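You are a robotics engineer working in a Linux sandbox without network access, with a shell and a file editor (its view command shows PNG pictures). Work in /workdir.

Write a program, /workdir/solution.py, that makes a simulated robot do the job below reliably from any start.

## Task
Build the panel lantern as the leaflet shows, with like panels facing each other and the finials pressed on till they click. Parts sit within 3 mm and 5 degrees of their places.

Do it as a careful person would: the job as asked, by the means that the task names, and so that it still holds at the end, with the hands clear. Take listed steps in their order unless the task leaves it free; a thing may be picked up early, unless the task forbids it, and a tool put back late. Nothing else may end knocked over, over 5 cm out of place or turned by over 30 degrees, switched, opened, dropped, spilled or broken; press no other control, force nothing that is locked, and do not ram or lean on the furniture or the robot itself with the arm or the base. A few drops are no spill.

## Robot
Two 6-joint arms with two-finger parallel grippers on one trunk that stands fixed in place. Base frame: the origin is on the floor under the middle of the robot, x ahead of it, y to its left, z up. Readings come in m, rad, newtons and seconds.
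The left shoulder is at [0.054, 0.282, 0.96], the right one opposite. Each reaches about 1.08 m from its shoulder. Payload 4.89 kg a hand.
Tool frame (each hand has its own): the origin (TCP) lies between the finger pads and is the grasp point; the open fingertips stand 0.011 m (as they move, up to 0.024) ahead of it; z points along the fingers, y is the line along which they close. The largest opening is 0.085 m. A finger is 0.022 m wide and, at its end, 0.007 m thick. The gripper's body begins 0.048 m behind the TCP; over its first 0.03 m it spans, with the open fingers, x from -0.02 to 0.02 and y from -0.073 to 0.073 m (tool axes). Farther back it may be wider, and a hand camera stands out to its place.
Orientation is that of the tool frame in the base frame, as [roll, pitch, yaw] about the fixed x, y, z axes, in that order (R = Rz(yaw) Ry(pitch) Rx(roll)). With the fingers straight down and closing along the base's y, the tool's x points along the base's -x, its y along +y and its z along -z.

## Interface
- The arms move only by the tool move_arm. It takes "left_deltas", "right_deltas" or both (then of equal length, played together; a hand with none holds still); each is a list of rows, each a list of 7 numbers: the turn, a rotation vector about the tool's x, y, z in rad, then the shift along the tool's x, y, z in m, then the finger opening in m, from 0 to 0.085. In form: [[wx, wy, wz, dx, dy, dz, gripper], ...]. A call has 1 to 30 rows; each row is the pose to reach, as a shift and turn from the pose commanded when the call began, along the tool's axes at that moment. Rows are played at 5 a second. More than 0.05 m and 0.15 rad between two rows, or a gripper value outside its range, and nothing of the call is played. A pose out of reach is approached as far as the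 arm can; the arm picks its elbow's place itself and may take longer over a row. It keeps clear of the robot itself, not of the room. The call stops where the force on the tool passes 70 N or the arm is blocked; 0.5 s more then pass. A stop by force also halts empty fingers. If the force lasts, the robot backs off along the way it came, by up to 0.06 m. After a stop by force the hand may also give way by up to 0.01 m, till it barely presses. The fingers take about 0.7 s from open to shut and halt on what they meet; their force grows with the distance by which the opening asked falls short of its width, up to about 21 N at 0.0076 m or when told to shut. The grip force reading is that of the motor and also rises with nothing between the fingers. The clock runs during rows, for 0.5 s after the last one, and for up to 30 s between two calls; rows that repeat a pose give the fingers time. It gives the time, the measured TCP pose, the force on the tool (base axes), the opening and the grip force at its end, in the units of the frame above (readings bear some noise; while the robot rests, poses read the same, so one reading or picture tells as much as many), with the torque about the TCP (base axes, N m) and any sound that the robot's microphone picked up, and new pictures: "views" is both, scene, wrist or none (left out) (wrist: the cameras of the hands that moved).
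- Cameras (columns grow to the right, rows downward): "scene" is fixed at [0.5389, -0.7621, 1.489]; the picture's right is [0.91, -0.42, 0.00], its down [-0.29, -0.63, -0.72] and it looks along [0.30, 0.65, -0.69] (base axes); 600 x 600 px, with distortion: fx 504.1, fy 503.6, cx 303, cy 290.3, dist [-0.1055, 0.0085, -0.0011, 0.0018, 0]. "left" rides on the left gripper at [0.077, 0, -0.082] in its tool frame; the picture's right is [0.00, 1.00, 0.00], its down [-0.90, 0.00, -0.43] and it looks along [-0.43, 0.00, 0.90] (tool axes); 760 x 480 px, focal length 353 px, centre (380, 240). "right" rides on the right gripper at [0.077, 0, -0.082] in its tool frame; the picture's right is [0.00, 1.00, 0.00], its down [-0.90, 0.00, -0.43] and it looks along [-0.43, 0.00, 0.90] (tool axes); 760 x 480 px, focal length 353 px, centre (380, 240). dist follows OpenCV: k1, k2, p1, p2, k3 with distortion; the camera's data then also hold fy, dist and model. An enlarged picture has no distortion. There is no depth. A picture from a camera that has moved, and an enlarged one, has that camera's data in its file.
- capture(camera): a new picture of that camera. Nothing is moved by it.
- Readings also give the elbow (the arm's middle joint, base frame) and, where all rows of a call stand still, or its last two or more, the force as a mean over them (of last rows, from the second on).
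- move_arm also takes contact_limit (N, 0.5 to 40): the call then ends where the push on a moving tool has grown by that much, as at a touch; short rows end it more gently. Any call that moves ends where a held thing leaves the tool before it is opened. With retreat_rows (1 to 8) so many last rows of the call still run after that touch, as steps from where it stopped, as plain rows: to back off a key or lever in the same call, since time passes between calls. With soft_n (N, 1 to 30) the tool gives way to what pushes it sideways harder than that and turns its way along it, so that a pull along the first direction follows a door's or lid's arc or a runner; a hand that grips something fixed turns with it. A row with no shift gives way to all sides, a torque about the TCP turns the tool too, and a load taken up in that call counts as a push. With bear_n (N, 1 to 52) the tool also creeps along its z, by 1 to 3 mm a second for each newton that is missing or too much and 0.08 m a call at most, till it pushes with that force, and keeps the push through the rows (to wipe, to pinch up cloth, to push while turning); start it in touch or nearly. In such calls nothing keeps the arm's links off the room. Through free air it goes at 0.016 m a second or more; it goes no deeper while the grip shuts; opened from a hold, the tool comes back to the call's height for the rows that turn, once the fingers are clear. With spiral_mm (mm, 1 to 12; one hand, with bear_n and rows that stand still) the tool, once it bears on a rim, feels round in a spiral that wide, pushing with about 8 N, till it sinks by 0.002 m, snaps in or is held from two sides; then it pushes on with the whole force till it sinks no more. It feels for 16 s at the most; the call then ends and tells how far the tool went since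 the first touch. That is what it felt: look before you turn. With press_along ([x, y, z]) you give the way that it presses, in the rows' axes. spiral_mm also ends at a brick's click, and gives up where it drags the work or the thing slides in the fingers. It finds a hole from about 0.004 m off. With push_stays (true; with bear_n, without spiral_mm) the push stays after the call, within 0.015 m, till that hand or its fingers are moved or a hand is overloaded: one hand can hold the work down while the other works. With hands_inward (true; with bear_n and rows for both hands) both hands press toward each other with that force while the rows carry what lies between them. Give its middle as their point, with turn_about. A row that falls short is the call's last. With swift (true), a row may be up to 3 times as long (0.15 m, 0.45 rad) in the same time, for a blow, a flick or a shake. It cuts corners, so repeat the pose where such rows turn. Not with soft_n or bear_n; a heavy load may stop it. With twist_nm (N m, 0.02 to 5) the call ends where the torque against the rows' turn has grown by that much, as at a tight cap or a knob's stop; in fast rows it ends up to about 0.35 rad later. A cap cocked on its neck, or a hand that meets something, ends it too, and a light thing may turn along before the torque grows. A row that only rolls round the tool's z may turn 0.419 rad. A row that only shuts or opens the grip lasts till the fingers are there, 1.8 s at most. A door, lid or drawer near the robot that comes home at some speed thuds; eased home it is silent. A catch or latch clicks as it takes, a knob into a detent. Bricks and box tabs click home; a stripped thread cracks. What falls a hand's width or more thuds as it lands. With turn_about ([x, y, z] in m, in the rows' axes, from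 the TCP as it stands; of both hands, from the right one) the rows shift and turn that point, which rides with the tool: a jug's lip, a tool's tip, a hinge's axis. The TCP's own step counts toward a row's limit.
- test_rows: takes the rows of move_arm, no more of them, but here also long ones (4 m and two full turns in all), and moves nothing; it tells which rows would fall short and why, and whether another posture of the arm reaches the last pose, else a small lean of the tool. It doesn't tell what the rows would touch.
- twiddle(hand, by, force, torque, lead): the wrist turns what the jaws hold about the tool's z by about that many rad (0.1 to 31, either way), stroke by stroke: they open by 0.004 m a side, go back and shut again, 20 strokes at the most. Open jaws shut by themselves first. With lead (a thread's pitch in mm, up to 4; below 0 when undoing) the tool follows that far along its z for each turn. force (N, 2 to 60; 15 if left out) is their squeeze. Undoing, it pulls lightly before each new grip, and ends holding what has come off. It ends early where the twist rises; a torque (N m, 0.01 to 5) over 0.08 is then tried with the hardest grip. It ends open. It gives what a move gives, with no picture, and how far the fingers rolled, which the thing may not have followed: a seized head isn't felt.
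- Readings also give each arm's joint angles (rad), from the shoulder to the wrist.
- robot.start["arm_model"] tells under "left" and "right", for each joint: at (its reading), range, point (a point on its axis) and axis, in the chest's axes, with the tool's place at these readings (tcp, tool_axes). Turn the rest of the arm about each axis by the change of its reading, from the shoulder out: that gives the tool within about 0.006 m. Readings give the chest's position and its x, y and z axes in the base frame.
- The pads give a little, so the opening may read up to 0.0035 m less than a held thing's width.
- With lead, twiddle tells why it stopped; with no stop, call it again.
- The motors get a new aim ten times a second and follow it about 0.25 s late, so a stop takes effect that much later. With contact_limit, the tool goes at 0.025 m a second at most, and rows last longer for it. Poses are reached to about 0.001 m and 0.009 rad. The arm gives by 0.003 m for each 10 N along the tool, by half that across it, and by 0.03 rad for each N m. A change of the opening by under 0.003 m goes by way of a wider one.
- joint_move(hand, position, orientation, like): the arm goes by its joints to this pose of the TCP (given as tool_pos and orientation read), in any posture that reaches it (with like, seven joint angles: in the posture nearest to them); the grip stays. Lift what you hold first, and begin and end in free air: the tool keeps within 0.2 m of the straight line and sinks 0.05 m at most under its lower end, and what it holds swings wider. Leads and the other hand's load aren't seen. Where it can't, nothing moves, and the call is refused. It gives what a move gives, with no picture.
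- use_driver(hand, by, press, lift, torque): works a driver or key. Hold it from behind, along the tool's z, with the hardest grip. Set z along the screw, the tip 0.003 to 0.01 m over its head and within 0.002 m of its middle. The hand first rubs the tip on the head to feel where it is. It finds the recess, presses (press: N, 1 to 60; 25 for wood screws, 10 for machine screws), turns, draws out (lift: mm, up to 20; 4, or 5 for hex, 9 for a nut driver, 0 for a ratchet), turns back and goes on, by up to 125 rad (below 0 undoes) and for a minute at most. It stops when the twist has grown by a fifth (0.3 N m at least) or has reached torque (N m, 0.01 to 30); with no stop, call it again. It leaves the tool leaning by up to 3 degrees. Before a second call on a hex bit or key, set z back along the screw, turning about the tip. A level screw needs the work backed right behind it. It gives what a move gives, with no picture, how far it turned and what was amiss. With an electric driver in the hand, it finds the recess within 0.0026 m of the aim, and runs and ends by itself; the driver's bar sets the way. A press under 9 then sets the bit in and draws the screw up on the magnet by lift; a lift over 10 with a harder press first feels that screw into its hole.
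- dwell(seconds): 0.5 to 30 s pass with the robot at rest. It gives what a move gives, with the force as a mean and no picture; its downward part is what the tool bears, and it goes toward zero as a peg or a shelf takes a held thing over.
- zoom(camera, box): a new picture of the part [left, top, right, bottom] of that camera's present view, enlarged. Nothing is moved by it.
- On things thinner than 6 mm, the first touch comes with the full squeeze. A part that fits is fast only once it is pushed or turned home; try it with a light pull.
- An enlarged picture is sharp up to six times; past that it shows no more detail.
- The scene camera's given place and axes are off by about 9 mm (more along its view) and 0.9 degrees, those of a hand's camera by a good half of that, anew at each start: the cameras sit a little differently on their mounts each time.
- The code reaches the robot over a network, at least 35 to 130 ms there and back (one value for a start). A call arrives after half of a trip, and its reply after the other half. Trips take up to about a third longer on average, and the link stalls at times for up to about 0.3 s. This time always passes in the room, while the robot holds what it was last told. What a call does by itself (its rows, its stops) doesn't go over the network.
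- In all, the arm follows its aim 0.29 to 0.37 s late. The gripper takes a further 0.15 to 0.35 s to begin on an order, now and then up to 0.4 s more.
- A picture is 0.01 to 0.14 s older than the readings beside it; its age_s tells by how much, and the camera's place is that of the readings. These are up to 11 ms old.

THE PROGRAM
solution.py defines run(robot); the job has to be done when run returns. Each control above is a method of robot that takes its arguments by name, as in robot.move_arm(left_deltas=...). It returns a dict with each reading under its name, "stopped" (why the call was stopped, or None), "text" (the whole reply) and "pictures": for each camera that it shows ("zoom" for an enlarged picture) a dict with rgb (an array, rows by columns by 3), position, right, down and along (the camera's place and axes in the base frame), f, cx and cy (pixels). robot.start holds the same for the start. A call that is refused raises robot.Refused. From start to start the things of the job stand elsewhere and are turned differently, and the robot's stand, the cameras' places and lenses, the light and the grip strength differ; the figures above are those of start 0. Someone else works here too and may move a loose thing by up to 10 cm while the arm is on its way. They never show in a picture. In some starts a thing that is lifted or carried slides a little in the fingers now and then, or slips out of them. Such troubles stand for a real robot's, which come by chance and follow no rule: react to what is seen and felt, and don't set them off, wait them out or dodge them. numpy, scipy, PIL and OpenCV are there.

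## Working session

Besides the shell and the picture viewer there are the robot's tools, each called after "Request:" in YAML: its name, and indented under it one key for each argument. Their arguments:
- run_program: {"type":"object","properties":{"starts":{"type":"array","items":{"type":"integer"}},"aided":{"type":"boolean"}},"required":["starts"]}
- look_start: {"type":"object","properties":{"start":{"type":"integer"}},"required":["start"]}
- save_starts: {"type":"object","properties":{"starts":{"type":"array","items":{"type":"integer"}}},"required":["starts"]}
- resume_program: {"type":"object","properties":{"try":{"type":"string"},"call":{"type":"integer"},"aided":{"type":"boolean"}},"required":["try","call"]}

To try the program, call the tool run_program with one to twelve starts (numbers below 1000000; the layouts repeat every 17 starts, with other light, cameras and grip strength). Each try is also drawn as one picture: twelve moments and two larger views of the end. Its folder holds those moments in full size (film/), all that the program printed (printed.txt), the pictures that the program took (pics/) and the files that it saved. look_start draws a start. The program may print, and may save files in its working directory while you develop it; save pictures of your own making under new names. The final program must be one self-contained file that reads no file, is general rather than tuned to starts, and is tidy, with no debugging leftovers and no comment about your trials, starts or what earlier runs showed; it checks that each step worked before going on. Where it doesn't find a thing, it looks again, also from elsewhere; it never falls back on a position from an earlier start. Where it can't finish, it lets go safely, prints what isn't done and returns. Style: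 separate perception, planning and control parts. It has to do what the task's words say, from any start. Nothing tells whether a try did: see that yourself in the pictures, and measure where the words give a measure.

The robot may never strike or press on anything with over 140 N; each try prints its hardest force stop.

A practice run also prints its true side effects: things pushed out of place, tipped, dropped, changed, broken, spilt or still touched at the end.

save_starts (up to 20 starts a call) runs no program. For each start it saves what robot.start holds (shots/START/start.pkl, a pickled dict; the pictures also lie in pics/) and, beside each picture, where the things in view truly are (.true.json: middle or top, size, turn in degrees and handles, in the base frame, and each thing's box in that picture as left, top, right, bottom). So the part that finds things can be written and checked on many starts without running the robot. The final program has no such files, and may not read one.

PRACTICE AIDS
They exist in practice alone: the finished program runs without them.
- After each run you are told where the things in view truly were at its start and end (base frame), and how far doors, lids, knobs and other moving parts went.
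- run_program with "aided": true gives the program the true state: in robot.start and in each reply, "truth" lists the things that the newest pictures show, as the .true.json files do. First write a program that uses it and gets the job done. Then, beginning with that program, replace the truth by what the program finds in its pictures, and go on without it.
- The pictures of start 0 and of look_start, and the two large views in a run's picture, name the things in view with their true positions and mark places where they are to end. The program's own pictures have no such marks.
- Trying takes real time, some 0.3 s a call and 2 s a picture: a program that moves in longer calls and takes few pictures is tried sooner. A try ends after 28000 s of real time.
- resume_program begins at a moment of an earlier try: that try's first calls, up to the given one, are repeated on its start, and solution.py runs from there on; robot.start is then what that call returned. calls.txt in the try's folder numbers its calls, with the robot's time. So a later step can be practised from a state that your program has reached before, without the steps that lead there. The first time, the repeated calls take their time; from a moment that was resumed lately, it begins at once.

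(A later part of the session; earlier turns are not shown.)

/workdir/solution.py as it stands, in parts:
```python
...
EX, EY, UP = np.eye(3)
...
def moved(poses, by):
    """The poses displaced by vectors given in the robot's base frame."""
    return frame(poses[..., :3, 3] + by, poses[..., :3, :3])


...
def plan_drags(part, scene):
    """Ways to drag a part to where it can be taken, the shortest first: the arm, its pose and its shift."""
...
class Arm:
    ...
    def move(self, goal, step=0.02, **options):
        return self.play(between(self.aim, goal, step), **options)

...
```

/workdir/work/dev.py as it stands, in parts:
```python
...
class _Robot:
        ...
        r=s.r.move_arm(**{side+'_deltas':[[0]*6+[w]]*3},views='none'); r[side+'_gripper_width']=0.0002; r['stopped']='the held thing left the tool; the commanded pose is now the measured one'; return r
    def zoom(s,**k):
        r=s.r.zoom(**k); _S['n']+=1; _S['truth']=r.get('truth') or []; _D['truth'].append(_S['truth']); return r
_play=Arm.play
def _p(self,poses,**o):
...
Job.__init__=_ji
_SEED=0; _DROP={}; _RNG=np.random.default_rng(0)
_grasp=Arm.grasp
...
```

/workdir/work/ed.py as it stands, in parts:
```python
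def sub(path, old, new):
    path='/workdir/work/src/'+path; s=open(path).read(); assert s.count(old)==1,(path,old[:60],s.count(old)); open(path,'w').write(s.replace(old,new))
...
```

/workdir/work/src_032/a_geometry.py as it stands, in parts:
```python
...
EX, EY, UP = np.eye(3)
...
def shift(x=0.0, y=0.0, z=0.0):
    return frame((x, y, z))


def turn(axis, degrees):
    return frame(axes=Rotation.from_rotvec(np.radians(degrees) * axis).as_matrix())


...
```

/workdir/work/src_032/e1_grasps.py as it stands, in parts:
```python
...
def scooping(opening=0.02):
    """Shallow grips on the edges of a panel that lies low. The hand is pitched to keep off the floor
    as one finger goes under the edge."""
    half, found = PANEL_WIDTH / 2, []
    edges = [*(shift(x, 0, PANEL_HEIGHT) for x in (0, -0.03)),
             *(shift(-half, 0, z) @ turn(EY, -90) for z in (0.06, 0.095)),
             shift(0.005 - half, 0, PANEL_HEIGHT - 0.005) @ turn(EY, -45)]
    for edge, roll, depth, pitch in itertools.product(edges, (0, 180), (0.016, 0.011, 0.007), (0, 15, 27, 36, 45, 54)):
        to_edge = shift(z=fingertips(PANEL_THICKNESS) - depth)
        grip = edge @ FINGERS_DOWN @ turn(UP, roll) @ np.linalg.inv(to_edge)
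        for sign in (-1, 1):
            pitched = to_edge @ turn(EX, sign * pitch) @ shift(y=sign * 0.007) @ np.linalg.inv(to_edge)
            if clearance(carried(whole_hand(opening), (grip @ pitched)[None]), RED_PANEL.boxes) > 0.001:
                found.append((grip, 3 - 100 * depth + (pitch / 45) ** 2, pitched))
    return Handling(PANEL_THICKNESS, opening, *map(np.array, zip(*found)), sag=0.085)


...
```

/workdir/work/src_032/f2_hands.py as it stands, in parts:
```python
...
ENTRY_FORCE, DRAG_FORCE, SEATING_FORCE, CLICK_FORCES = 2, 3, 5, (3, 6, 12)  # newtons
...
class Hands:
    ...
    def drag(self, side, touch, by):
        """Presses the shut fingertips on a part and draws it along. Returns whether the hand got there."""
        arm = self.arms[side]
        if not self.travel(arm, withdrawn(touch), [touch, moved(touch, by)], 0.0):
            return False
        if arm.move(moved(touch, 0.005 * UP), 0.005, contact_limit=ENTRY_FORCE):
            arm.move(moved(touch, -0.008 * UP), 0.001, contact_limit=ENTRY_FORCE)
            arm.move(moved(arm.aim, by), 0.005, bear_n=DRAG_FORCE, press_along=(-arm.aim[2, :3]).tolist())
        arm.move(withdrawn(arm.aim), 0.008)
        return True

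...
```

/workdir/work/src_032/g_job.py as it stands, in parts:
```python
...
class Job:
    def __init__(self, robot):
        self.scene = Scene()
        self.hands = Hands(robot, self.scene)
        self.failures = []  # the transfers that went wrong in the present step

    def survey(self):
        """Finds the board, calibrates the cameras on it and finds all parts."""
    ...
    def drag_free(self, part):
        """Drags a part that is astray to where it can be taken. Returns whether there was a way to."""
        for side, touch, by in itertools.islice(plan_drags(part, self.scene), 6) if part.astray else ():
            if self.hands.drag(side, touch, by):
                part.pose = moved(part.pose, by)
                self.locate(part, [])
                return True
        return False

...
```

```bash
cd /workdir/work; cat src/c1_robot.py; cat t_r0.py; cat viz.py; cat ev.sh
```

```text
# ======================================================================================
# The robot's build: kinematics and bulk of an arm (the right one mirrors the left one)
# ======================================================================================

SIDES = {'left': 1, 'right': -1}
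SHOULDER_POINT = np.array([0.06, 0.42, 0.96])
UPPER_ARM, FOREARM, WRIST_OFFSET, WRIST_LINK, HAND_LENGTH = 0.425, 0.392, 0.134, 0.1, 0.242
JOINT_LOW = np.array([-2.9, -1.6, -0.1, -1.08, 0.14, -2.9])
JOINT_HIGH = np.array([2.9, 1.9, 2.6, 4.7, 2.9, 2.9])
WIDE_OPEN, FINGER_WIDTH = 0.085, 0.022
SLIDE = 0.018  # room that is left under a load, which may slide down in the fingers
FINGERS_DOWN = frame(axes=np.diag([-1.0, 1.0, -1.0]))
CAMERA_MOUNT = frame((0.077, 0, -0.082), np.array([[0, 1, 0], [-0.9025, 0, -0.4307], [-0.4307, 0, 0.9025]]).T)


def arm_plane(heading):
    out = np.stack([np.cos(heading), np.sin(heading), 0 * heading], -1)
    return out, np.cross(UP, out)


def joints_for(side, poses):
    """Joint angles (rad) for tool poses, and the length of reach left over (below 0: out of reach)."""
    mirror = np.array([1, SIDES[side], 1])
    x, z, tcp = (poses[..., :3, k] * mirror for k in (0, 2, 3))
    wrist = tcp - HAND_LENGTH * z - SHOULDER_POINT
    distance = np.maximum(np.hypot(wrist[..., 0], wrist[..., 1]), WRIST_OFFSET)
    heading = np.arctan2(wrist[..., 1], wrist[..., 0]) + np.arcsin(WRIST_OFFSET / distance)
    out, across = arm_plane(heading)
    link = unit(np.cross(z, across))
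    joint = wrist - WRIST_LINK * link
    ahead, height = np.sum(joint * out, -1), joint[..., 2]
    stretch = np.hypot(ahead, height)
    elbow = np.arccos(np.clip((stretch ** 2 - UPPER_ARM ** 2 - FOREARM ** 2) / (2 * UPPER_ARM * FOREARM), -1, 1))
    lift = np.arctan2(ahead, height) - np.arctan2(FOREARM * np.sin(elbow), UPPER_ARM + FOREARM * np.cos(elbow))
    joints = np.stack([-heading, lift, elbow, lift + elbow - np.arctan2(-link[..., 2], np.sum(link * out, -1)),
                       np.arccos(np.clip(-np.sum(z * across, -1), -1, 1)),
                       np.arctan2(np.sum(np.cross(link, x) * z, -1), -np.sum(link * x, -1))], -1)
    within = np.minimum(joints - JOINT_LOW, JOINT_HIGH - joints).min(-1)
    return joints, np.minimum(UPPER_ARM + FOREARM - stretch, 0.3 * within)


def posture(side, joints):
    """The tool poses for a stack of joint angles, and boxes round the links of the arm."""
    q = joints.T[..., None]
    mirror = np.array([1, SIDES[side], 1])
    out, across = arm_plane(-joints[:, 0])
    elbow = SHOULDER_POINT + UPPER_ARM * (np.sin(q[1]) * out + np.cos(q[1]) * UP)
    joint = elbow + FOREARM * (np.sin(q[1] + q[2]) * out + np.cos(q[1] + q[2]) * UP)
    link = np.cos(q[1] + q[2] - q[3]) * out - np.sin(q[1] + q[2] - q[3]) * UP
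    bend = joint - WRIST_OFFSET * across
    wrist = bend + WRIST_LINK * link
    z = -across * np.cos(q[4]) - np.cross(link, across) * np.sin(q[4])
    x = np.cross(z, link) * np.sin(q[5]) - link * np.cos(q[5])
    poses = np.tile(np.eye(4), (len(joints), 1, 1))
    poses[:, :3] = np.stack([x * mirror, np.cross(z * mirror, x * mirror), z * mirror,
                             (wrist + HAND_LENGTH * z) * mirror], -1)
    inward = WRIST_OFFSET * across
    links = np.stack([beams(SHOULDER_POINT - inward, elbow - inward, across, 0.13, 0.13),
                      beams(elbow + 0.055 * across, elbow - inward - 0.07 * across, link, 0.14, 0.14),
                      beams(elbow, joint, across, 0.1, 0.1),
                      beams(joint + 0.06 * across, bend, link, 0.085, 0.085),
                      beams(bend - 0.06 * link, wrist, across, 0.08, 0.08),
                      beams(wrist - 0.06 * z, wrist + 0.07 * z, link, 0.08, 0.08)], 1)
    links[:, :, :4] *= mirror
    return poses, links


def fingertips(opening):
    """How far the fingertips stand ahead of the tool's origin."""
    return 0.024 - 0.013 * (opening / WIDE_OPEN) ** 2


def finger_boxes(opening):
    """The outer halves of the fingers, in the tool's frame."""
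    tip, face, across = fingertips(opening), opening / 2, (-FINGER_WIDTH / 2, FINGER_WIDTH / 2)
    return join(*(block(across, (s * face, s * (face + thickness)), (tip - back, tip - front))
                  for s in (-1, 1) for thickness, front, back in ((0.007, 0, 0.037), (0.013, 0.007, 0.045))))


def hand_boxes(opening):
    """The rest of the gripper, and its camera."""
    tip, face = fingertips(opening), opening / 2
    boxes = [drum(0.039, -0.18, -0.085), block((-0.02, 0.02), (-0.04, 0.04), (-0.09, -0.051)),
             block((0.068, 0.102), (-0.02, 0.02), (-0.112, -0.078)),
             block((0.03, 0.08), (-0.01, 0.01), (-0.118, -0.094)),
             block((-0.058, -0.03), (-0.02, 0.02), (-0.118, -0.08))]
    for s in (-1, 1):
        root, knuckle = np.array([0, s * (face + 0.012), tip - 0.042]), np.array([0, s * (0.056 + 0.2 * face), -0.068])
        boxes += [beams(root, knuckle, EX, 0.028, 0.02)[None],
                  beams(root, np.array([0, s * 0.014, -0.07]), EX, 0.038, 0.012)[None],
                  block((-0.014, 0.014), (s * 0.03, knuckle[1] + s * 0.008), (-0.09, -0.06))]
    return join(*boxes)


def whole_hand(opening):
    return join(hand_boxes(opening), finger_boxes(opening))


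def arm_boxes(side, poses, hand, load=join()):
    """The arm's bulk at a stack of tool poses; the boxes of hand and load are in the tool's frame."""
    return np.concatenate([posture(side, joints_for(side, poses)[0])[1], carried(join(hand, load), poses),
                           carried(load, moved(poses, -SLIDE * UP))], 1)


from rec import *
from sol import *
def scene(r,parts=None):
    sc=Scene(); sc.unexplored=join(); sc.lay_out(r.site); parts=parts or r.D['parts']
    sc.parts=[Part(SH[n],p) for n,p in parts]; sc.base=next(p for p in sc.parts if p.shape is BASE); return sc
import sys; sys.path.insert(0,'/workdir/work')
import numpy as np,cv2
import sol as S
from mont import mont
def image(view,k=1):
    im=np.clip(view.rgb*view.camera.gain,0,255).astype(np.uint8)[:,:,::-1].copy()
    return cv2.resize(im,None,fx=k,fy=k,interpolation=cv2.INTER_CUBIC) if k!=1 else im
def draw(im,view,shape,pose,obst=None,k=1,col=(0,255,0)):
    P,N,h,o=shape.outline(S.apply(np.linalg.inv(pose),view.eye)); P=S.apply(pose,P)
    uv,_,ins=view.project(P); ok=ins&~S.hidden(view.eye,P,S.join(S.join() if obst is None else obst,view.robot_boxes,S.carried(shape.boxes,pose)))
    for p,oo in zip(uv[ok],o[ok]): cv2.circle(im,tuple(np.round(((p+.5)*k-.5)*16).astype(int)),16,col if oo else (255,0,255),-1,cv2.LINE_AA,4)
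def drawboxes(im,view,boxes,k=1,col=(255,255,0)):
    C=S.corners(boxes).reshape(-1,8,3)
    for c in C:
        uv,z,_=view.project(c)
        for i in range(8):
            for b in (1,2,4):
                if not i&b and min(z[i],z[i|b])>0.015 and abs(uv[[i,i|b]]).max()<5000: cv2.line(im,tuple(np.round((uv[i]+.5)*k-.5).astype(int)),tuple(np.round((uv[i|b]+.5)*k-.5).astype(int)),col,1)
def crop(im,view,pts,k=1,m=20):
    uv=view.project(pts)[0]*k; a=np.maximum(uv.min(0)-m,0).astype(int); b=(uv.max(0)+m).astype(int); return im[a[1]:b[1],a[0]:b[0]]
def support(im,view,shape,pose,obst,k=1):
    P,N,h,o=shape.outline(S.apply(np.linalg.inv(pose),view.eye)); P=S.apply(pose,P)
    uv,_,ins=view.project(P,4); ok=ins&~S.hidden(view.eye,P,S.join(obst,view.robot_boxes,S.carried(shape.boxes,pose)))
    t=S.trace(shape,pose,view,obst,pose,np.full(6,1e-4),1)
    if t is None: return
    sup=t.support(np.zeros(6),1.6*t.blur).max(1)
    for p,q in zip(uv[ok],sup): cv2.circle(im,tuple(np.round(((p+.5)*k-.5)*16).astype(int)),24,(0,int(255*min(1,q*1.3)),int(255*(1-q))),-1,cv2.LINE_AA,4)
def panel(view,parts,obst,size=380,boxes=None):
    pts=np.vstack([p.points for p in parts[:1]]); uv=np.clip(view.project(pts)[0],0,[760,480]); k=min(4,size/(np.ptp(uv,axis=0).max()+8))
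    im=image(view,k)
    for p in parts: support(im,view,p.shape,p.pose,S.join(obst,*[q.boxes for q in parts if q is not p]),k)
    if boxes is not None: drawboxes(im,view,boxes,k)
    c=(uv.min(0)+uv.max(0))/2*k; return cv2.getRectSubPix(im,(size,size),(float(c[0]),float(c[1])))
#!/bin/bash
# ev.sh run : the events of a run
grep -n "INJECTED\|hunt\|> search\|< inspect F\|! install\|! [a-z_]* [A-LN-Z]\|> put_down\|> carry_out.*\(SCOOP\|spot\)\|> review_frame\|< sits F\|Traceback\|> install" /workdir/runs/$1/log.txt | awk '/> install/{l=$0;next} {if(l)print l; l=""; print}' | tail -n +${2:-5} | sed "s/  */ /g; s/\[ /[/g; s/TRUE-fit/T/; s/Mishap//; s/\. / /g; s/\.\]/]/g" | cut -c1-${W:-135} | head -${3:-60}
```

```bash
cd /workdir/work; python3 - <<'E'
from ed import *
sub('e1_grasps.py',"""             *(shift(-half, 0, z) @ turn(EY, -90) for z in (0.06, 0.095)),
""","""             *(shift(-half, 0, z) @ turn(EY, -slant) for z in (0.06, 0.09) for slant in (90, 55)),
""")
E
python3 build.py; time python3 t_pk.py 031_start37
```

```text
blue panel [ 11.6 189.5  44.1] 4
left lift38 tcp [-32. 233. 105.] z [0.56, -0.26, -0.79] x [0.1, 1.0, -0.2] reach,fo,ho,ao,fs,hs,as [251.   4.   7.  27.  -4.  12.  27.]
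left lift38 tcp [-32. 233. 105.] z [0.56, -0.26, -0.79] x [-0.1, -1.0, 0.2] reach,fo,ho,ao,fs,hs,as [251.   4.   7.  27.  -4.  12.  27.]
left lift38 tcp [-32. 237. 105.] z [0.5, -0.5, -0.71] x [-0.3, -0.9, 0.4] reach,fo,ho,ao,fs,hs,as [233.   4.   8.  27.  -4.  13.  27.]
left lift38 tcp [-32. 237. 105.] z [0.5, -0.5, -0.71] x [0.3, 0.9, -0.4] reach,fo,ho,ao,fs,hs,as [233.   4.   8.  27.  -4.  13.  27.]
right lift38 tcp [-32. 182. 105.] z [0.5, 0.5, -0.71] x [-0.3, 0.9, 0.4] reach,fo,ho,ao,fs,hs,as [50.  4.  1. 27. -4.  5. 27.]
right lift38 tcp [-31. 186. 105.] z [0.56, 0.26, -0.79] x [-0.2, 1.0, 0.2] reach,fo,ho,ao,fs,hs,as [24.  4.  5. 27. -4. 10. 27.]
right lift38 tcp [-31. 186. 105.] z [0.56, 0.26, -0.79] x [0.2, -1.0, -0.2] reach,fo,ho,ao,fs,hs,as [24.  4.  2. 27. -4.  2. 27.]
right lift38 tcp [-32. 167. 105.] z [0.5, 0.5, -0.71] x [-0.3, 0.9, 0.4] reach,fo,ho,ao,fs,hs,as [59.  4.  1. 27. -4.  5. 27.]
left lift123 tcp [ 11. 256.  57.] z [0.33, -0.82, -0.47] x [-0.5, -0.6, 0.7] reach,fo,ho,ao,fs,hs,as [101.   4.  13.  27.  14.  12.  27.]
left lift123 tcp [ 11. 256.  57.] z [0.33, -0.82, -0.47] x [0.5, 0.6, -0.7] reach,fo,ho,ao,fs,hs,as [101.   4.  13.  27.  14.  12.  27.]
left lift123 tcp [ 13. 253.  55.] z [0.33, -0.82, -0.47] x [0.5, 0.6, -0.7] reach,fo,ho,ao,fs,hs,as [101.   1.  10.  27.  14.   8.  27.]
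left lift123 tcp [ 13. 253.  55.] z [0.33, -0.82, -0.47] x [-0.5, -0.6, 0.7] reach,fo,ho,ao,fs,hs,as [101.   1.  10.  27.  14.   8.  27.]
right lift123 tcp [-38. 159. 102.] z [0.58, 0.0, -0.82] x [0.0, -1.0, -0.0] reach,fo,ho,ao,fs,hs,as [-3. -2.  4. 27. -4.  9. 27.]
right lift123 tcp [-38. 159. 102.] z [0.58, 0.0, -0.82] x [-0.0, 1.0, 0.0] reach,fo,ho,ao,fs,hs,as [-3. -2.  4. 27. -4.  9. 27.]
right lift123 tcp [-36. 159.  99.] z [0.58, 0.0, -0.82] x [-0.0, 1.0, 0.0] reach,fo,ho,ao,fs,hs,as [-4. -2.  1. 27. -6.  6. 27.]
right lift123 tcp [-36. 159.  99.] z [0.58, 0.0, -0.82] x [0.0, -1.0, -0.0] reach,fo,ho,ao,fs,hs,as [-4. -2.  1. 27. -6.  6. 27.]
real	0m18.669s
user	0m17.154s
sys	0m1.704s
```

```bash
cd /workdir/work; python3 - <<'E'
from ed import *
sub('f2_hands.py',"if arm.move(moved(touch, 0.005 * UP), 0.005, contact_limit=ENTRY_FORCE):","if arm.move(moved(touch, 0.016 * UP), 0.005, contact_limit=ENTRY_FORCE):")
sub('f2_hands.py',"arm.move(moved(touch, -0.008 * UP), 0.001, contact_limit=ENTRY_FORCE)","arm.move(moved(touch, -0.008 * UP), 0.0015, contact_limit=ENTRY_FORCE)")
sub('g_job.py',"""        self.failures = []  # the transfers that went wrong in the present step
""","""        self.failures = []  # the transfers that went wrong in the present step
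        self.drags = 0  # how often a part has been dragged in it
""")
sub('g_job.py',"""        for side, touch, by in itertools.islice(plan_drags(part, self.scene), 6) if part.astray else ():
            if self.hands.drag(side, touch, by):
""","""        ways = list(itertools.islice(plan_drags(part, self.scene), 2 * self.drags + 2)) if part.astray else []
        for side, touch, by in ways[2 * self.drags:] or ways:
            self.drags += 1
            if self.hands.drag(side, touch, by):
""")
sub('g_job.py',"""                self.failures = []
""","""                self.failures, self.drags = [], 0
""")
s=open('dev.py').read()
s=s.replace("""    def zoom(s,**k):
""","""    def zoom(s,**k):
        if _tm.time()-_T0>_CAP: raise RuntimeError('dev time cap')
""").replace("_SEED=0;","_T0=_tm.time(); _CAP=2700; _SEED=0;")
open('dev.py','w').write(s)
E
grep -n "_CAP" dev.py | cut -c1-120; python3 build.py x dev.py x_inj.py; python3 -c "import ast;ast.parse(open('../solution.py').read())"
```

```text
22:        if _tm.time()-_T0>_CAP: raise RuntimeError('dev time cap')
80:_T0=_tm.time(); _CAP=2700; _SEED=0; _DROP={}; _RNG=np.random.default_rng(0)
```

Request:
run_program:
  starts: [300,301,302,303,304,305,306,307,308,309,310,311]
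  aided: true

```text
start 300: the program ran to its end; ended at 496 s after 189 calls; force stops 0; side effects: none; picture: runs/033_start300/film.png
truly, at the start (base frame, m): battery candle middle [0.728, 0.165, 0.773], turned 179.0 degrees; opal chimney middle [0.783, -0.402, 0.789], turned 144.0 degrees; grooved post middle [0.769, 0.3, 0.835], turned -90.0 degrees; grooved post middle [0.834, 0.3, 0.835], turned -90.0 degrees; grooved post middle [0.899, 0.3, 0.835], turned -90.0 degrees; grooved post middle [0.964, 0.3, 0.835], turned -90.0 degrees; fabric panel middle [0.9, 0.19, 0.811], turned -90.0 degrees; fabric panel middle [0.768, 0.19, 0.811], turned -90.0 degrees; fabric panel middle [0.965, 0.19, 0.811], turned -90.0 degrees; fabric panel middle [0.835, 0.19, 0.811], turned -90.0 degrees; crown frame middle [0.914, -0.2, 0.769], turned -90.0 degrees; opal diffuser middle [0.953, -0.425, 0.763], turned -20.0 degrees; finial middle [0.687, -0.198, 0.752], turned 103.0 degrees; finial middle [0.792, -0.182, 0.764], turned -22.0 degrees; finial middle [0.701, -0.124, 0.752], turned 104.0 degrees; finial middle [0.729, -0.041, 0.764], turned -91.0 degrees
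truly, at the end (base frame, m): battery candle middle [0.919, 0.0, 0.799], turned 163.0 degrees; opal chimney middle [0.919, -0.001, 0.815], turned 174.0 degrees; grooved post middle [1.047, 0.001, 0.749], turned -142.0 degrees; grooved post middle [0.977, -0.058, 0.839], turned -90.0 degrees; grooved post middle [0.977, 0.057, 0.839], turned -90.0 degrees; grooved post middle [0.861, -0.058, 0.839], turned -90.0 degrees; fabric panel middle [0.9, 0.19, 0.811], turned -90.0 degrees; fabric panel middle [0.768, 0.19, 0.812], turned -90.0 degrees; fabric panel middle [0.965, 0.19, 0.811], turned -90.0 degrees; fabric panel middle [0.835, 0.19, 0.811], turned -90.0 degrees; crown frame middle [0.914, -0.2, 0.769], turned -90.0 degrees; opal diffuser middle [0.953, -0.425, 0.763], turned -20.0 degrees; finial middle [0.687, -0.198, 0.752], turned 103.0 degrees; finial middle [0.792, -0.182, 0.764], turned -22.0 degrees; finial middle [0.701, -0.124, 0.752], turned 104.0 degrees; finial middle [0.729, -0.041, 0.764], turned -91.0 degrees
Trying again: the post slipped out of the fingers.
Trying again: the post cannot be taken straight to its place.
Trying again: the post cannot be taken straight to its place.
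Trying again: the post cannot be taken straight to its place.
Trying again: the post cannot be taken straight to its place.
Trying again: the post cannot be taken straight to its place.
Trying again: the post cannot be taken straight to its place.
Trying again: the post cannot be taken straight to its place.
Trying again: the post cannot be taken straight to its place.
Giving up: the post could not be fitted.
Not done: post, blue panel, blue panel, red panel, red panel, crown, diffuser, finial, finial, finial, finial.
t 496 s, cpu 120 s, 60 views, 188 calls, 418 MB

start 301: the program ran to its end; ended at 1083 s after 399 calls; force stops 0; side effects: none; picture: runs/033_start301/film.png
truly, at the start (base frame, m): battery candle middle [0.638, 0.03, 0.761], turned 67.0 degrees; opal chimney middle [0.646, -0.436, 0.766], turned -52.0 degrees; grooved post middle [0.719, 0.3, 0.835], turned -90.0 degrees; grooved post middle [0.784, 0.3, 0.835], turned -90.0 degrees; grooved post middle [0.849, 0.3, 0.835], turned -90.0 degrees; grooved post middle [0.914, 0.3, 0.835], turned -90.0 degrees; fabric panel middle [0.85, 0.19, 0.811], turned -90.0 degrees; fabric panel middle [0.718, 0.19, 0.812], turned -90.0 degrees; fabric panel middle [0.915, 0.19, 0.811], turned -90.0 degrees; fabric panel middle [0.785, 0.19, 0.811], turned -90.0 degrees; crown frame middle [0.864, -0.2, 0.769], turned -90.0 degrees; opal diffuser middle [0.878, -0.406, 0.765], turned -146.0 degrees; finial middle [0.733, -0.142, 0.764], turned 25.0 degrees; finial middle [0.813, 0.13, 0.764], turned -7.0 degrees; finial middle [0.641, -0.07, 0.752], turned 167.0 degrees; finial middle [0.655, -0.292, 0.75], turned -92.0 degrees
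truly, at the end (base frame, m): battery candle middle [0.868, -0.001, 0.799], turned 83.0 degrees; opal chimney middle [0.868, -0.001, 0.815], turned -110.0 degrees; grooved post middle [0.811, -0.058, 0.839], turned -180.0 degrees; grooved post middle [0.927, 0.058, 0.839], turned 0.0 degrees; grooved post middle [0.927, -0.059, 0.839], turned 0.0 degrees; grooved post middle [0.811, 0.058, 0.839], turned -90.0 degrees; fabric panel middle [0.847, 0.19, 0.811], turned -90.0 degrees; fabric panel middle [0.719, 0.19, 0.811], turned -90.0 degrees; fabric panel middle [0.881, 0.18, 0.821], turned -90.0 degrees; fabric panel middle [0.784, 0.19, 0.811], turned -90.0 degrees; crown frame middle [0.864, -0.2, 0.769], turned -90.0 degrees; opal diffuser middle [0.878, -0.406, 0.765], turned -146.0 degrees; finial middle [0.733, -0.142, 0.764], turned 25.0 degrees; finial middle [0.757, 0.094, 0.764], turned 5.0 degrees; finial middle [0.641, -0.07, 0.752], turned 167.0 degrees; finial middle [0.655, -0.292, 0.75], turned -92.0 degrees
Trying again: the post slipped out of the fingers.
Trying again: the blue panel slipped out of the fingers.
Trying again: the blue panel cannot be taken straight to its place.
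Trying again: the blue panel cannot be taken straight to its place.
Trying again: the blue panel cannot be taken straight to its place.
Trying again: the blue panel cannot be taken straight to its place.
Trying again: the blue panel cannot be taken straight to its place.
Trying again: the blue panel cannot be taken straight to its place.
Trying again: the blue panel cannot be taken straight to its place.
Giving up: the blue panel could not be fitted.
Not done: blue panel, blue panel, red panel, red panel, crown, diffuser, finial, finial, finial, finial.
t 1082 s, cpu 278 s, 119 views, 397 calls, 240 MB

start 302: the program ran to its end; ended at 1263 s after 494 calls; force stops 0; side effects: none; picture: runs/033_start302/film.png
truly, at the start (base frame, m): battery candle middle [0.646, -0.052, 0.761], turned -105.0 degrees; opal chimney middle [0.688, -0.384, 0.789], turned 94.0 degrees; grooved post middle [0.719, 0.25, 0.835], turned -90.0 degrees; grooved post middle [0.784, 0.25, 0.835], turned -90.0 degrees; grooved post middle [0.849, 0.25, 0.835], turned -90.0 degrees; grooved post middle [0.914, 0.25, 0.835], turned -90.0 degrees; fabric panel middle [0.85, 0.14, 0.811], turned -90.0 degrees; fabric panel middle [0.718, 0.14, 0.811], turned -90.0 degrees; fabric panel middle [0.915, 0.14, 0.811], turned -90.0 degrees; fabric panel middle [0.785, 0.14, 0.811], turned -90.0 degrees; crown frame middle [0.864, -0.25, 0.769], turned -90.0 degrees; opal diffuser middle [0.867, -0.492, 0.761], turned -45.0 degrees; finial middle [0.809, 0.062, 0.764], turned 165.0 degrees; finial middle [0.7, -0.452, 0.764], turned 138.0 degrees; finial middle [0.727, -0.498, 0.752], turned -131.0 degrees; finial middle [0.763, -0.132, 0.764], turned -114.0 degrees
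truly, at the end (base frame, m): battery candle middle [0.869, -0.051, 0.799], turned -105.0 degrees; grooved post middle [0.927, -0.108, 0.839], turned -90.0 degrees; grooved post middle [0.811, -0.108, 0.839], turned -90.0 degrees; grooved post middle [0.927, 0.008, 0.839], turned -90.0 degrees; grooved post middle [0.811, 0.008, 0.839], turned -90.0 degrees; fabric panel middle [0.927, -0.05, 0.837], turned -90.0 degrees; fabric panel middle [0.869, -0.108, 0.837], turned -180.0 degrees; fabric panel middle [0.811, -0.05, 0.837], turned -90.0 degrees; fabric panel middle [0.87, 0.008, 0.837], turned 0.0 degrees; crown frame middle [0.869, -0.05, 0.903], turned -90.0 degrees; opal diffuser middle [0.869, -0.05, 0.915], turned 0.0 degrees; finial middle [0.811, -0.108, 0.921], turned 88.0 degrees; finial middle [0.811, 0.008, 0.921], turned 152.0 degrees; finial middle [0.927, 0.008, 0.921], turned -71.0 degrees; finial middle [0.927, -0.108, 0.921], turned -144.0 degrees
Trying again: the post slipped out of the fingers.
Trying again: the crown slipped out of the fingers.
The lantern is built.
t 1263 s, cpu 223 s, 142 views, 492 calls, 398 MB

start 303: the program ran to its end; ended at 1064 s after 406 calls; force stops 0; side effects: none; picture: runs/033_start303/film.png
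truly, at the start (base frame, m): battery candle middle [0.742, -0.186, 0.773], turned 158.0 degrees; opal chimney middle [0.675, -0.299, 0.789], turned 82.0 degrees; grooved post middle [0.719, 0.35, 0.835], turned -90.0 degrees; grooved post middle [0.784, 0.35, 0.835], turned -90.0 degrees; grooved post middle [0.849, 0.35, 0.835], turned -90.0 degrees; grooved post middle [0.914, 0.35, 0.835], turned -90.0 degrees; fabric panel middle [0.85, 0.24, 0.811], turned -90.0 degrees; fabric panel middle [0.718, 0.24, 0.811], turned -90.0 degrees; fabric panel middle [0.915, 0.24, 0.811], turned -90.0 degrees; fabric panel middle [0.785, 0.24, 0.811], turned -90.0 degrees; crown frame middle [0.864, -0.15, 0.769], turned -90.0 degrees; opal diffuser middle [0.831, -0.312, 0.765], turned -25.0 degrees; finial middle [0.717, -0.355, 0.764], turned 151.0 degrees; finial middle [0.756, -0.05, 0.764], turned -147.0 degrees; finial middle [0.663, -0.041, 0.752], turned -81.0 degrees; finial middle [0.988, -0.174, 0.752], turned -107.0 degrees
truly, at the end (base frame, m): battery candle middle [0.869, 0.05, 0.799], turned -172.0 degrees; opal chimney middle [0.869, 0.05, 0.815], turned 112.0 degrees; grooved post middle [0.927, -0.008, 0.839], turned -90.0 degrees; grooved post middle [0.811, 0.083, 0.787], turned -65.0 degrees; grooved post middle [0.927, 0.107, 0.839], turned -90.0 degrees; grooved post middle [0.811, -0.008, 0.839], turned 1.0 degrees; fabric panel middle [0.849, 0.24, 0.811], turned -90.0 degrees; fabric panel middle [0.719, 0.24, 0.811], turned -90.0 degrees; fabric panel middle [0.914, 0.24, 0.811], turned -90.0 degrees; fabric panel middle [0.784, 0.24, 0.811], turned -90.0 degrees; crown frame middle [0.864, -0.15, 0.769], turned -90.0 degrees; opal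 diffuser middle [0.831, -0.312, 0.765], turned -25.0 degrees; finial middle [0.717, -0.355, 0.764], turned 151.0 degrees; finial middle [0.756, -0.05, 0.764], turned -147.0 degrees; finial middle [0.663, -0.041, 0.752], turned -81.0 degrees; finial middle [0.988, -0.174, 0.752], turned -107.0 degrees
Trying again: the post slipped out of the fingers.
Trying again: the post does not go in.
Trying again: there is no way to the post.
Trying again: there is no way to the post.
Trying again: there is no way to the post.
Trying again: there is no way to the post.
Trying again: there is no way to the post.
Trying again: there is no way to the post.
Trying again: there is no way to the post.
Trying again: there is no way to the post.
Giving up: the post could not be fitted.
Not done: post, blue panel, blue panel, red panel, red panel, crown, diffuser, finial, finial, finial, finial.
t 1064 s, cpu 248 s, 126 views, 405 calls, 391 MB

start 304: the program ran to its end; ended at 1344 s after 536 calls; force stops 0; side effects: none; picture: runs/033_start304/film.png
truly, at the start (base frame, m): battery candle middle [0.723, 0.143, 0.773], turned 55.0 degrees; opal chimney middle [0.71, -0.435, 0.766], turned -9.0 degrees; grooved post middle [0.719, 0.35, 0.835], turned -90.0 degrees; grooved post middle [0.784, 0.35, 0.835], turned -90.0 degrees; grooved post middle [0.849, 0.35, 0.835], turned -90.0 degrees; grooved post middle [0.914, 0.35, 0.835], turned -90.0 degrees; fabric panel middle [0.85, 0.24, 0.811], turned -90.0 degrees; fabric panel middle [0.718, 0.24, 0.811], turned -90.0 degrees; fabric panel middle [0.915, 0.24, 0.811], turned -90.0 degrees; fabric panel middle [0.785, 0.24, 0.811], turned -90.0 degrees; crown frame middle [0.864, -0.15, 0.769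], turned -90.0 degrees; opal diffuser middle [0.832, -0.373, 0.763], turned -10.0 degrees; finial middle [0.849, 0.164, 0.764], turned -4.0 degrees; finial middle [0.922, -0.301, 0.764], turned -15.0 degrees; finial middle [0.752, -0.287, 0.764], turned 9.0 degrees; finial middle [0.693, -0.026, 0.764], turned -75.0 degrees
truly, at the end (base frame, m): battery candle middle [0.87, 0.05, 0.799], turned 39.0 degrees; grooved post middle [0.927, -0.008, 0.839], turned -90.0 degrees; grooved post middle [0.811, -0.008, 0.839], turned 180.0 degrees; grooved post middle [0.927, 0.108, 0.839], turned -89.0 degrees; grooved post middle [0.811, 0.108, 0.839], turned -91.0 degrees; fabric panel middle [0.927, 0.05, 0.837], turned 90.0 degrees; fabric panel middle [0.869, 0.107, 0.837], turned 0.0 degrees; fabric panel middle [0.811, 0.05, 0.837], turned -90.0 degrees; fabric panel middle [0.869, -0.008, 0.837], turned 0.0 degrees; crown frame middle [0.869, 0.051, 0.903], turned 180.0 degrees; opal diffuser middle [0.869, 0.051, 0.915], turned 0.0 degrees; finial middle [0.927, -0.008, 0.921], turned 26.0 degrees; finial middle [0.811, 0.108, 0.921], turned -1.0 degrees; finial middle [0.811, -0.008, 0.921], turned 21.0 degrees; finial middle [0.927, 0.108, 0.921], turned -30.0 degrees
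Trying again: the blue panel slipped out of the fingers.
Trying again: the blue panel slipped out of the fingers.
Trying again: the blue panel cannot be taken straight to its place.
Trying again: the crown slipped out of the fingers.
Trying again: the finial is not where it was.
The lantern is built.
t 1344 s, cpu 253 s, 155 views, 533 calls, 418 MB

start 305: the program ran to its end; ended at 1049 s after 428 calls; force stops 0; side effects: none; picture: runs/033_start305/film.png
truly, at the start (base frame, m): battery candle middle [0.653, -0.121, 0.767], turned -167.0 degrees; opal chimney middle [0.819, -0.342, 0.782], turned -180.0 degrees; grooved post middle [0.719, 0.4, 0.835], turned -90.0 degrees; grooved post middle [0.784, 0.4, 0.835], turned -90.0 degrees; grooved post middle [0.849, 0.4, 0.835], turned -90.0 degrees; grooved post middle [0.914, 0.4, 0.835], turned -90.0 degrees; fabric panel middle [0.85, 0.29, 0.811], turned -90.0 degrees; fabric panel middle [0.718, 0.29, 0.811], turned -90.0 degrees; fabric panel middle [0.915, 0.29, 0.811], turned -90.0 degrees; fabric panel middle [0.785, 0.29, 0.811], turned -90.0 degrees; crown frame middle [0.864, -0.1, 0.769], turned -90.0 degrees; opal diffuser middle [0.703, -0.295, 0.765], turned -95.0 degrees; finial middle [0.641, -0.057, 0.752], turned -17.0 degrees; finial middle [0.742, 0.116, 0.764], turned -127.0 degrees; finial middle [0.68, 0.142, 0.764], turned -85.0 degrees; finial middle [0.658, -0.203, 0.752], turned 102.0 degrees
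truly, at the end (base frame, m): battery candle middle [0.869, 0.1, 0.799], turned -138.0 degrees; grooved post middle [0.811, 0.042, 0.839], turned -91.0 degrees; grooved post middle [0.927, 0.042, 0.839], turned 1.0 degrees; grooved post middle [0.811, 0.158, 0.839], turned -90.0 degrees; grooved post middle [0.927, 0.157, 0.839], turned -90.0 degrees; fabric panel middle [0.927, 0.099, 0.837], turned -90.0 degrees; fabric panel middle [0.869, 0.157, 0.837], turned 0.0 degrees; fabric panel middle [0.811, 0.1, 0.837], turned -90.0 degrees; fabric panel middle [0.869, 0.041, 0.837], turned 0.0 degrees; crown frame middle [0.869, 0.1, 0.903], turned -90.0 degrees; opal diffuser middle [0.869, 0.101, 0.915], turned -90.0 degrees; finial middle [0.811, 0.042, 0.921], turned -17.0 degrees; finial middle [0.927, 0.042, 0.921], turned -127.0 degrees; finial middle [0.927, 0.157, 0.921], turned -56.0 degrees; finial middle [0.811, 0.158, 0.921], turned 131.0 degrees
Trying again: the post slipped out of the fingers.
The lantern is built.
t 1048 s, cpu 212 s, 125 views, 427 calls, 405 MB

start 306: the program ran to its end; ended at 1666 s after 665 calls; force stops 0; side effects: ln post1 is still touched; picture: runs/033_start306/film.png
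truly, at the start (base frame, m): battery candle middle [0.705, 0.177, 0.767], turned 114.0 degrees; opal chimney middle [0.707, -0.474, 0.765], turned 162.0 degrees; grooved post middle [0.769, 0.3, 0.835], turned -90.0 degrees; grooved post middle [0.834, 0.3, 0.835], turned -90.0 degrees; grooved post middle [0.899, 0.3, 0.835], turned -90.0 degrees; grooved post middle [0.964, 0.3, 0.835], turned -90.0 degrees; fabric panel middle [0.9, 0.19, 0.811], turned -90.0 degrees; fabric panel middle [0.768, 0.19, 0.812], turned -90.0 degrees; fabric panel middle [0.965, 0.19, 0.811], turned -90.0 degrees; fabric panel middle [0.835, 0.19, 0.811], turned -90.0 degrees; crown frame middle [0.914, -0.2, 0.769], turned -90.0 degrees; opal diffuser middle [0.895, -0.451, 0.76], turned 117.0 degrees; finial middle [0.728, -0.346, 0.764], turned -95.0 degrees; finial middle [0.766, -0.036, 0.764], turned 123.0 degrees; finial middle [0.841, -0.338, 0.764], turned 104.0 degrees; finial middle [0.91, -0.319, 0.764], turned -122.0 degrees
truly, at the end (base frame, m): battery candle middle [0.918, -0.001, 0.799], turned 116.0 degrees; opal chimney middle [0.918, -0.001, 0.815], turned 67.0 degrees; grooved post middle [0.977, -0.059, 0.837], turned 0.0 degrees; grooved post middle [0.77, 0.297, 0.883], turned 180.0 degrees; grooved post middle [0.861, -0.058, 0.839], turned -90.0 degrees; grooved post middle [0.861, 0.057, 0.839], turned -90.0 degrees; fabric panel middle [0.899, 0.189, 0.811], turned -90.0 degrees; fabric panel middle [0.769, 0.19, 0.811], turned -90.0 degrees; fabric panel middle [0.966, 0.19, 0.811], turned -90.0 degrees; fabric panel middle [0.834, 0.19, 0.811], turned -90.0 degrees; crown frame middle [0.914, -0.2, 0.769], turned -90.0 degrees; opal diffuser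 middle [0.895, -0.451, 0.76], turned 117.0 degrees; finial middle [0.728, -0.346, 0.764], turned -95.0 degrees; finial middle [0.766, -0.036, 0.764], turned 123.0 degrees; finial middle [0.841, -0.338, 0.764], turned 104.0 degrees; finial middle [0.91, -0.319, 0.764], turned -122.0 degrees
Trying again: the candle is not where it was.
Trying again: the post slipped out of the fingers.
Trying again: the post cannot be taken straight to its place.
Trying again: the blue panel slipped out of the fingers.
Trying again: the blue panel cannot be taken straight to its place.
Trying again: the blue panel does not go in.
Trying again: the blue panel slipped out of the fingers.
Trying again: the blue panel cannot be taken straight to its place.
Trying again: the blue panel has slid so that its place is out of reach.
 (*low, *(low + share * size))])
  File "solution.py", line 1519, in call
    return control(**arguments)
  File "solution.py", line 2182, in zoom
    if _tm.time()-_T0>_CAP: raise RuntimeError('dev time cap')
                            ^^^^^^^^^^^^^^^^^^^^^^^^^^^^^^^^^^
RuntimeError: dev time cap

t 1666 s, cpu 344 s, 165 views, 662 calls, 422 MB

start 307: the program ran to its end; ended at 1532 s after 625 calls; force stops 0; side effects: none; picture: runs/033_start307/film.png
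truly, at the start (base frame, m): battery candle middle [0.655, -0.078, 0.767], turned -30.0 degrees; opal chimney middle [0.682, -0.307, 0.789], turned 22.0 degrees; grooved post middle [0.719, 0.3, 0.835], turned -90.0 degrees; grooved post middle [0.784, 0.3, 0.835], turned -90.0 degrees; grooved post middle [0.849, 0.3, 0.835], turned -90.0 degrees; grooved post middle [0.914, 0.3, 0.835], turned -90.0 degrees; fabric panel middle [0.85, 0.19, 0.811], turned -90.0 degrees; fabric panel middle [0.718, 0.19, 0.811], turned -90.0 degrees; fabric panel middle [0.915, 0.19, 0.811], turned -90.0 degrees; fabric panel middle [0.785, 0.19, 0.811], turned -90.0 degrees; crown frame middle [0.864, -0.2, 0.769], turned -90.0 degrees; opal diffuser middle [0.745, -0.403, 0.765], turned 4.0 degrees; finial middle [0.761, 0.05, 0.764], turned -164.0 degrees; finial middle [0.738, -0.255, 0.764], turned 95.0 degrees; finial middle [0.726, 0.067, 0.764], turned -92.0 degrees; finial middle [1.019, -0.271, 0.75], turned -17.0 degrees
truly, at the end (base frame, m): battery candle middle [0.869, -0.001, 0.799], turned 1.0 degrees; grooved post middle [0.811, -0.058, 0.839], turned 179.0 degrees; grooved post middle [0.927, 0.057, 0.839], turned -88.0 degrees; grooved post middle [0.927, -0.059, 0.839], turned 0.0 degrees; grooved post middle [0.811, 0.058, 0.839], turned -90.0 degrees; fabric panel middle [0.811, 0.0, 0.837], turned -90.0 degrees; fabric panel middle [0.869, -0.059, 0.837], turned -180.0 degrees; fabric panel middle [0.927, -0.001, 0.837], turned -90.0 degrees; fabric panel middle [0.869, 0.057, 0.837], turned 0.0 degrees; crown frame middle [0.869, 0.0, 0.903], turned 180.0 degrees; opal diffuser middle [0.868, -0.001, 0.915], turned 0.0 degrees; finial middle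 [0.811, 0.058, 0.921], turned -179.0 degrees; finial middle [0.811, -0.058, 0.921], turned 109.0 degrees; finial middle [0.927, 0.057, 0.921], turned -47.0 degrees; finial middle [0.927, -0.059, 0.921], turned 5.0 degrees
Trying again: the post slipped out of the fingers.
Trying again: the red panel slipped out of the fingers.
Trying again: the red panel slipped out of the fingers.
Trying again: the red panel cannot be taken straight to its place.
Trying again: the crown slipped out of the fingers.
The lantern is built.
t 1532 s, cpu 284 s, 181 views, 622 calls, 351 MB

start 308: the program ran to its end; ended at 1321 s after 541 calls; force stops 0; side effects: none; picture: runs/033_start308/film.png
truly, at the start (base frame, m): battery candle middle [0.733, 0.083, 0.773], turned -112.0 degrees; opal chimney middle [0.637, -0.428, 0.765], turned 134.0 degrees; grooved post middle [0.719, 0.3, 0.835], turned -90.0 degrees; grooved post middle [0.784, 0.3, 0.835], turned -90.0 degrees; grooved post middle [0.849, 0.3, 0.835], turned -90.0 degrees; grooved post middle [0.914, 0.3, 0.835], turned -90.0 degrees; fabric panel middle [0.85, 0.19, 0.811], turned -90.0 degrees; fabric panel middle [0.718, 0.19, 0.812], turned -90.0 degrees; fabric panel middle [0.915, 0.19, 0.811], turned -90.0 degrees; fabric panel middle [0.785, 0.19, 0.811], turned -90.0 degrees; crown frame middle [0.864, -0.2, 0.769], turned -90.0 degrees; opal diffuser middle [0.922, -0.368, 0.765], turned 150.0 degrees; finial middle [0.646, 0.233, 0.752], turned 104.0 degrees; finial middle [0.641, 0.01, 0.752], turned 45.0 degrees; finial middle [0.628, -0.377, 0.752], turned -39.0 degrees; finial middle [0.77, -0.362, 0.764], turned -45.0 degrees
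truly, at the end (base frame, m): battery candle middle [0.869, -0.001, 0.799], turned -111.0 degrees; grooved post middle [0.811, -0.058, 0.839], turned -180.0 degrees; grooved post middle [0.927, 0.057, 0.839], turned -89.0 degrees; grooved post middle [0.927, -0.059, 0.839], turned -1.0 degrees; grooved post middle [0.811, 0.058, 0.839], turned -90.0 degrees; fabric panel middle [0.811, -0.001, 0.837], turned -90.0 degrees; fabric panel middle [0.868, -0.058, 0.837], turned -180.0 degrees; fabric panel middle [0.927, 0.0, 0.837], turned -90.0 degrees; fabric panel middle [0.869, 0.058, 0.837], turned 0.0 degrees; crown frame middle [0.869, -0.001, 0.903], turned 180.0 degrees; opal diffuser middle [0.87, -0.001, 0.915], turned 180.0 degrees; finial middle [0.927, 0.057, 0.921], turned 134.0 degrees; finial middle [0.927, -0.059, 0.921], turned 1.0 degrees; finial middle [0.811, -0.058, 0.921], turned -129.0 degrees; finial middle [0.849, -0.139, 0.762], turned 15.0 degrees
Trying again: the blue panel slipped out of the fingers.
Trying again: the blue panel slipped out of the fingers.
Trying again: the blue panel cannot be taken straight to its place.
Trying again: the crown slipped out of the fingers.
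Trying again: the finial slipped out of the fingers.
Trying again: the finial cannot be taken straight to its place.
Trying again: the finial cannot be taken straight to its place.
Trying again: the finial cannot be taken straight to its place.
Trying again: the finial cannot be taken straight to its place.
Trying again: the finial cannot be taken straight to its place.
Trying again: the finial cannot be taken straight to its place.
Trying again: the finial cannot be taken straight to its place.
Trying again: the finial cannot be taken straight to its place.
Giving up: the finial could not be fitted.
Not done: finial.
t 1321 s, cpu 249 s, 164 views, 538 calls, 414 MB

start 309: the program ran to its end; ended at 1278 s after 484 calls; force stops 0; side effects: none; picture: runs/033_start309/film.png
truly, at the start (base frame, m): battery candle middle [0.648, 0.114, 0.761], turned 158.0 degrees; opal chimney middle [0.646, -0.18, 0.777], turned -52.0 degrees; grooved post middle [0.719, 0.35, 0.835], turned -90.0 degrees; grooved post middle [0.784, 0.35, 0.835], turned -90.0 degrees; grooved post middle [0.849, 0.35, 0.835], turned -90.0 degrees; grooved post middle [0.914, 0.35, 0.835], turned -90.0 degrees; fabric panel middle [0.85, 0.24, 0.811], turned -90.0 degrees; fabric panel middle [0.718, 0.24, 0.812], turned -90.0 degrees; fabric panel middle [0.915, 0.24, 0.811], turned -90.0 degrees; fabric panel middle [0.785, 0.24, 0.811], turned -90.0 degrees; crown frame middle [0.864, -0.15, 0.769], turned -90.0 degrees; opal diffuser middle [0.891, -0.32, 0.765], turned -38.0 degrees; finial middle [0.685, 0.046, 0.764], turned 169.0 degrees; finial middle [0.684, -0.006, 0.764], turned 146.0 degrees; finial middle [0.688, -0.288, 0.764], turned 56.0 degrees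; finial middle [0.733, -0.262, 0.764], turned -112.0 degrees
truly, at the end (base frame, m): battery candle middle [0.87, 0.05, 0.799], turned 158.0 degrees; grooved post middle [0.927, -0.008, 0.839], turned -90.0 degrees; grooved post middle [0.927, 0.108, 0.839], turned 0.0 degrees; grooved post middle [0.811, -0.008, 0.839], turned 1.0 degrees; grooved post middle [0.811, 0.108, 0.839], turned -90.0 degrees; fabric panel middle [0.927, 0.05, 0.837], turned -90.0 degrees; fabric panel middle [0.869, 0.108, 0.837], turned 0.0 degrees; fabric panel middle [0.811, 0.05, 0.837], turned -90.0 degrees; fabric panel middle [0.869, -0.008, 0.837], turned 0.0 degrees; crown frame middle [0.869, 0.05, 0.903], turned 0.0 degrees; opal diffuser middle [0.869, 0.049, 0.915], turned 0.0 degrees; finial middle [0.927, -0.008, 0.921], turned -175.0 degrees; finial middle [0.927, 0.108, 0.921], turned -171.0 degrees; finial middle [0.811, 0.108, 0.921], turned 57.0 degrees; finial middle [0.811, -0.008, 0.921], turned -95.0 degrees
Trying again: the post slipped out of the fingers.
Trying again: the post cannot be taken straight to its place.
Trying again: the blue panel slipped out of the fingers.
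Trying again: the crown slipped out of the fingers.
The lantern is built.
t 1278 s, cpu 261 s, 142 views, 482 calls, 412 MB

start 310: the program ran to its end; ended at 1659 s after 622 calls; force stops 0; side effects: none; picture: runs/033_start310/film.png
truly, at the start (base frame, m): battery candle middle [0.637, -0.429, 0.761], turned 65.0 degrees; opal chimney middle [0.749, -0.536, 0.777], turned 26.0 degrees; grooved post middle [0.719, 0.2, 0.835], turned -90.0 degrees; grooved post middle [0.784, 0.2, 0.835], turned -90.0 degrees; grooved post middle [0.849, 0.2, 0.835], turned -90.0 degrees; grooved post middle [0.914, 0.2, 0.835], turned -90.0 degrees; fabric panel middle [0.85, 0.09, 0.811], turned -90.0 degrees; fabric panel middle [0.718, 0.09, 0.812], turned -90.0 degrees; fabric panel middle [0.915, 0.09, 0.811], turned -90.0 degrees; fabric panel middle [0.785, 0.09, 0.811], turned -90.0 degrees; crown frame middle [0.864, -0.3, 0.769], turned -90.0 degrees; opal diffuser middle [0.896, -0.452, 0.765], turned 91.0 degrees; finial middle [0.709, -0.148, 0.764], turned 1.0 degrees; finial middle [0.732, -0.417, 0.764], turned -59.0 degrees; finial middle [0.718, -0.023, 0.764], turned -2.0 degrees; finial middle [0.68, -0.207, 0.764], turned 42.0 degrees
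truly, at the end (base frame, m): grooved post middle [0.927, -0.158, 0.839], turned -90.0 degrees; grooved post middle [0.811, -0.043, 0.839], turned 0.0 degrees; grooved post middle [0.927, -0.043, 0.839], turned -90.0 degrees; grooved post middle [0.811, -0.158, 0.839], turned 179.0 degrees; fabric panel middle [0.927, -0.101, 0.837], turned -90.0 degrees; fabric panel middle [0.87, -0.159, 0.837], turned -180.0 degrees; fabric panel middle [0.811, -0.101, 0.837], turned -89.0 degrees; fabric panel middle [0.869, -0.042, 0.837], turned 0.0 degrees; crown frame middle [0.869, -0.1, 0.903], turned -90.0 degrees; opal diffuser middle [0.869, -0.1, 0.915], turned 90.0 degrees; finial middle [0.927, -0.158, 0.921], turned -30.0 degrees; finial middle [0.811, -0.043, 0.921], turned -60.0 degrees; finial middle [0.927, -0.043, 0.921], turned -3.0 degrees; finial middle [0.811, -0.158, 0.921], turned 39.0 degrees; lantern base middle [0.869, -0.1, 0.769], turned -90.0 degrees; lantern board middle [0.819, -0.1, 0.757], turned -90.0 degrees
Trying again: the post slipped out of the fingers.
Trying again: the blue panel slipped out of the fingers.
Trying again: the red panel slipped out of the fingers.
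Trying again: the crown slipped out of the fingers.
Trying again: the finial does not sit in its place.
 (*low, *(low + share * size))])
  File "solution.py", line 1519, in call
    return control(**arguments)
  File "solution.py", line 2182, in zoom
    if _tm.time()-_T0>_CAP: raise RuntimeError('dev time cap')
                            ^^^^^^^^^^^^^^^^^^^^^^^^^^^^^^^^^^
RuntimeError: dev time cap

t 1659 s, cpu 357 s, 175 views, 618 calls, 426 MB

start 311: the program ran to its end; ended at 1373 s after 522 calls; force stops 0; side effects: none; picture: runs/033_start311/film.png
truly, at the start (base frame, m): battery candle middle [0.678, -0.179, 0.773], turned 141.0 degrees; opal chimney middle [0.825, -0.264, 0.789], turned 109.0 degrees; grooved post middle [0.719, 0.4, 0.835], turned -90.0 degrees; grooved post middle [0.784, 0.4, 0.835], turned -90.0 degrees; grooved post middle [0.849, 0.4, 0.835], turned -90.0 degrees; grooved post middle [0.914, 0.4, 0.835], turned -90.0 degrees; fabric panel middle [0.85, 0.29, 0.811], turned -90.0 degrees; fabric panel middle [0.718, 0.29, 0.812], turned -90.0 degrees; fabric panel middle [0.915, 0.29, 0.811], turned -90.0 degrees; fabric panel middle [0.785, 0.29, 0.811], turned -90.0 degrees; crown frame middle [0.864, -0.1, 0.769], turned -90.0 degrees; opal diffuser middle [0.932, -0.28, 0.765], turned -115.0 degrees; finial middle [0.815, 0.236, 0.764], turned 19.0 degrees; finial middle [0.651, -0.297, 0.752], turned 78.0 degrees; finial middle [0.649, -0.057, 0.752], turned -37.0 degrees; finial middle [0.804, -0.325, 0.752], turned 152.0 degrees
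truly, at the end (base frame, m): grooved post middle [0.811, 0.042, 0.839], turned -90.0 degrees; grooved post middle [0.927, 0.042, 0.839], turned -89.0 degrees; grooved post middle [0.811, 0.158, 0.839], turned -90.0 degrees; grooved post middle [0.927, 0.158, 0.839], turned -90.0 degrees; fabric panel middle [0.927, 0.099, 0.837], turned -90.0 degrees; fabric panel middle [0.869, 0.158, 0.837], turned 0.0 degrees; fabric panel middle [0.81, 0.1, 0.837], turned -90.0 degrees; fabric panel middle [0.869, 0.041, 0.837], turned 0.0 degrees; crown frame middle [0.869, 0.099, 0.903], turned 180.0 degrees; opal diffuser middle [0.869, 0.099, 0.915], turned -90.0 degrees; finial middle [0.927, 0.042, 0.921], turned 4.0 degrees; finial middle [0.811, 0.042, 0.921], turned 107.0 degrees; finial middle [0.927, 0.158, 0.921], turned 7.0 degrees; finial middle [0.811, 0.158, 0.921], turned 91.0 degrees
Trying again: the blue panel slipped out of the fingers.
Trying again: the blue panel cannot be taken straight to its place.
Trying again: the blue panel slipped out of the fingers.
Trying again: the crown slipped out of the fingers.
Trying again: the finial is not where it was.
The lantern is built.
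t 1373 s, cpu 256 s, 156 views, 519 calls, 286 MB
```

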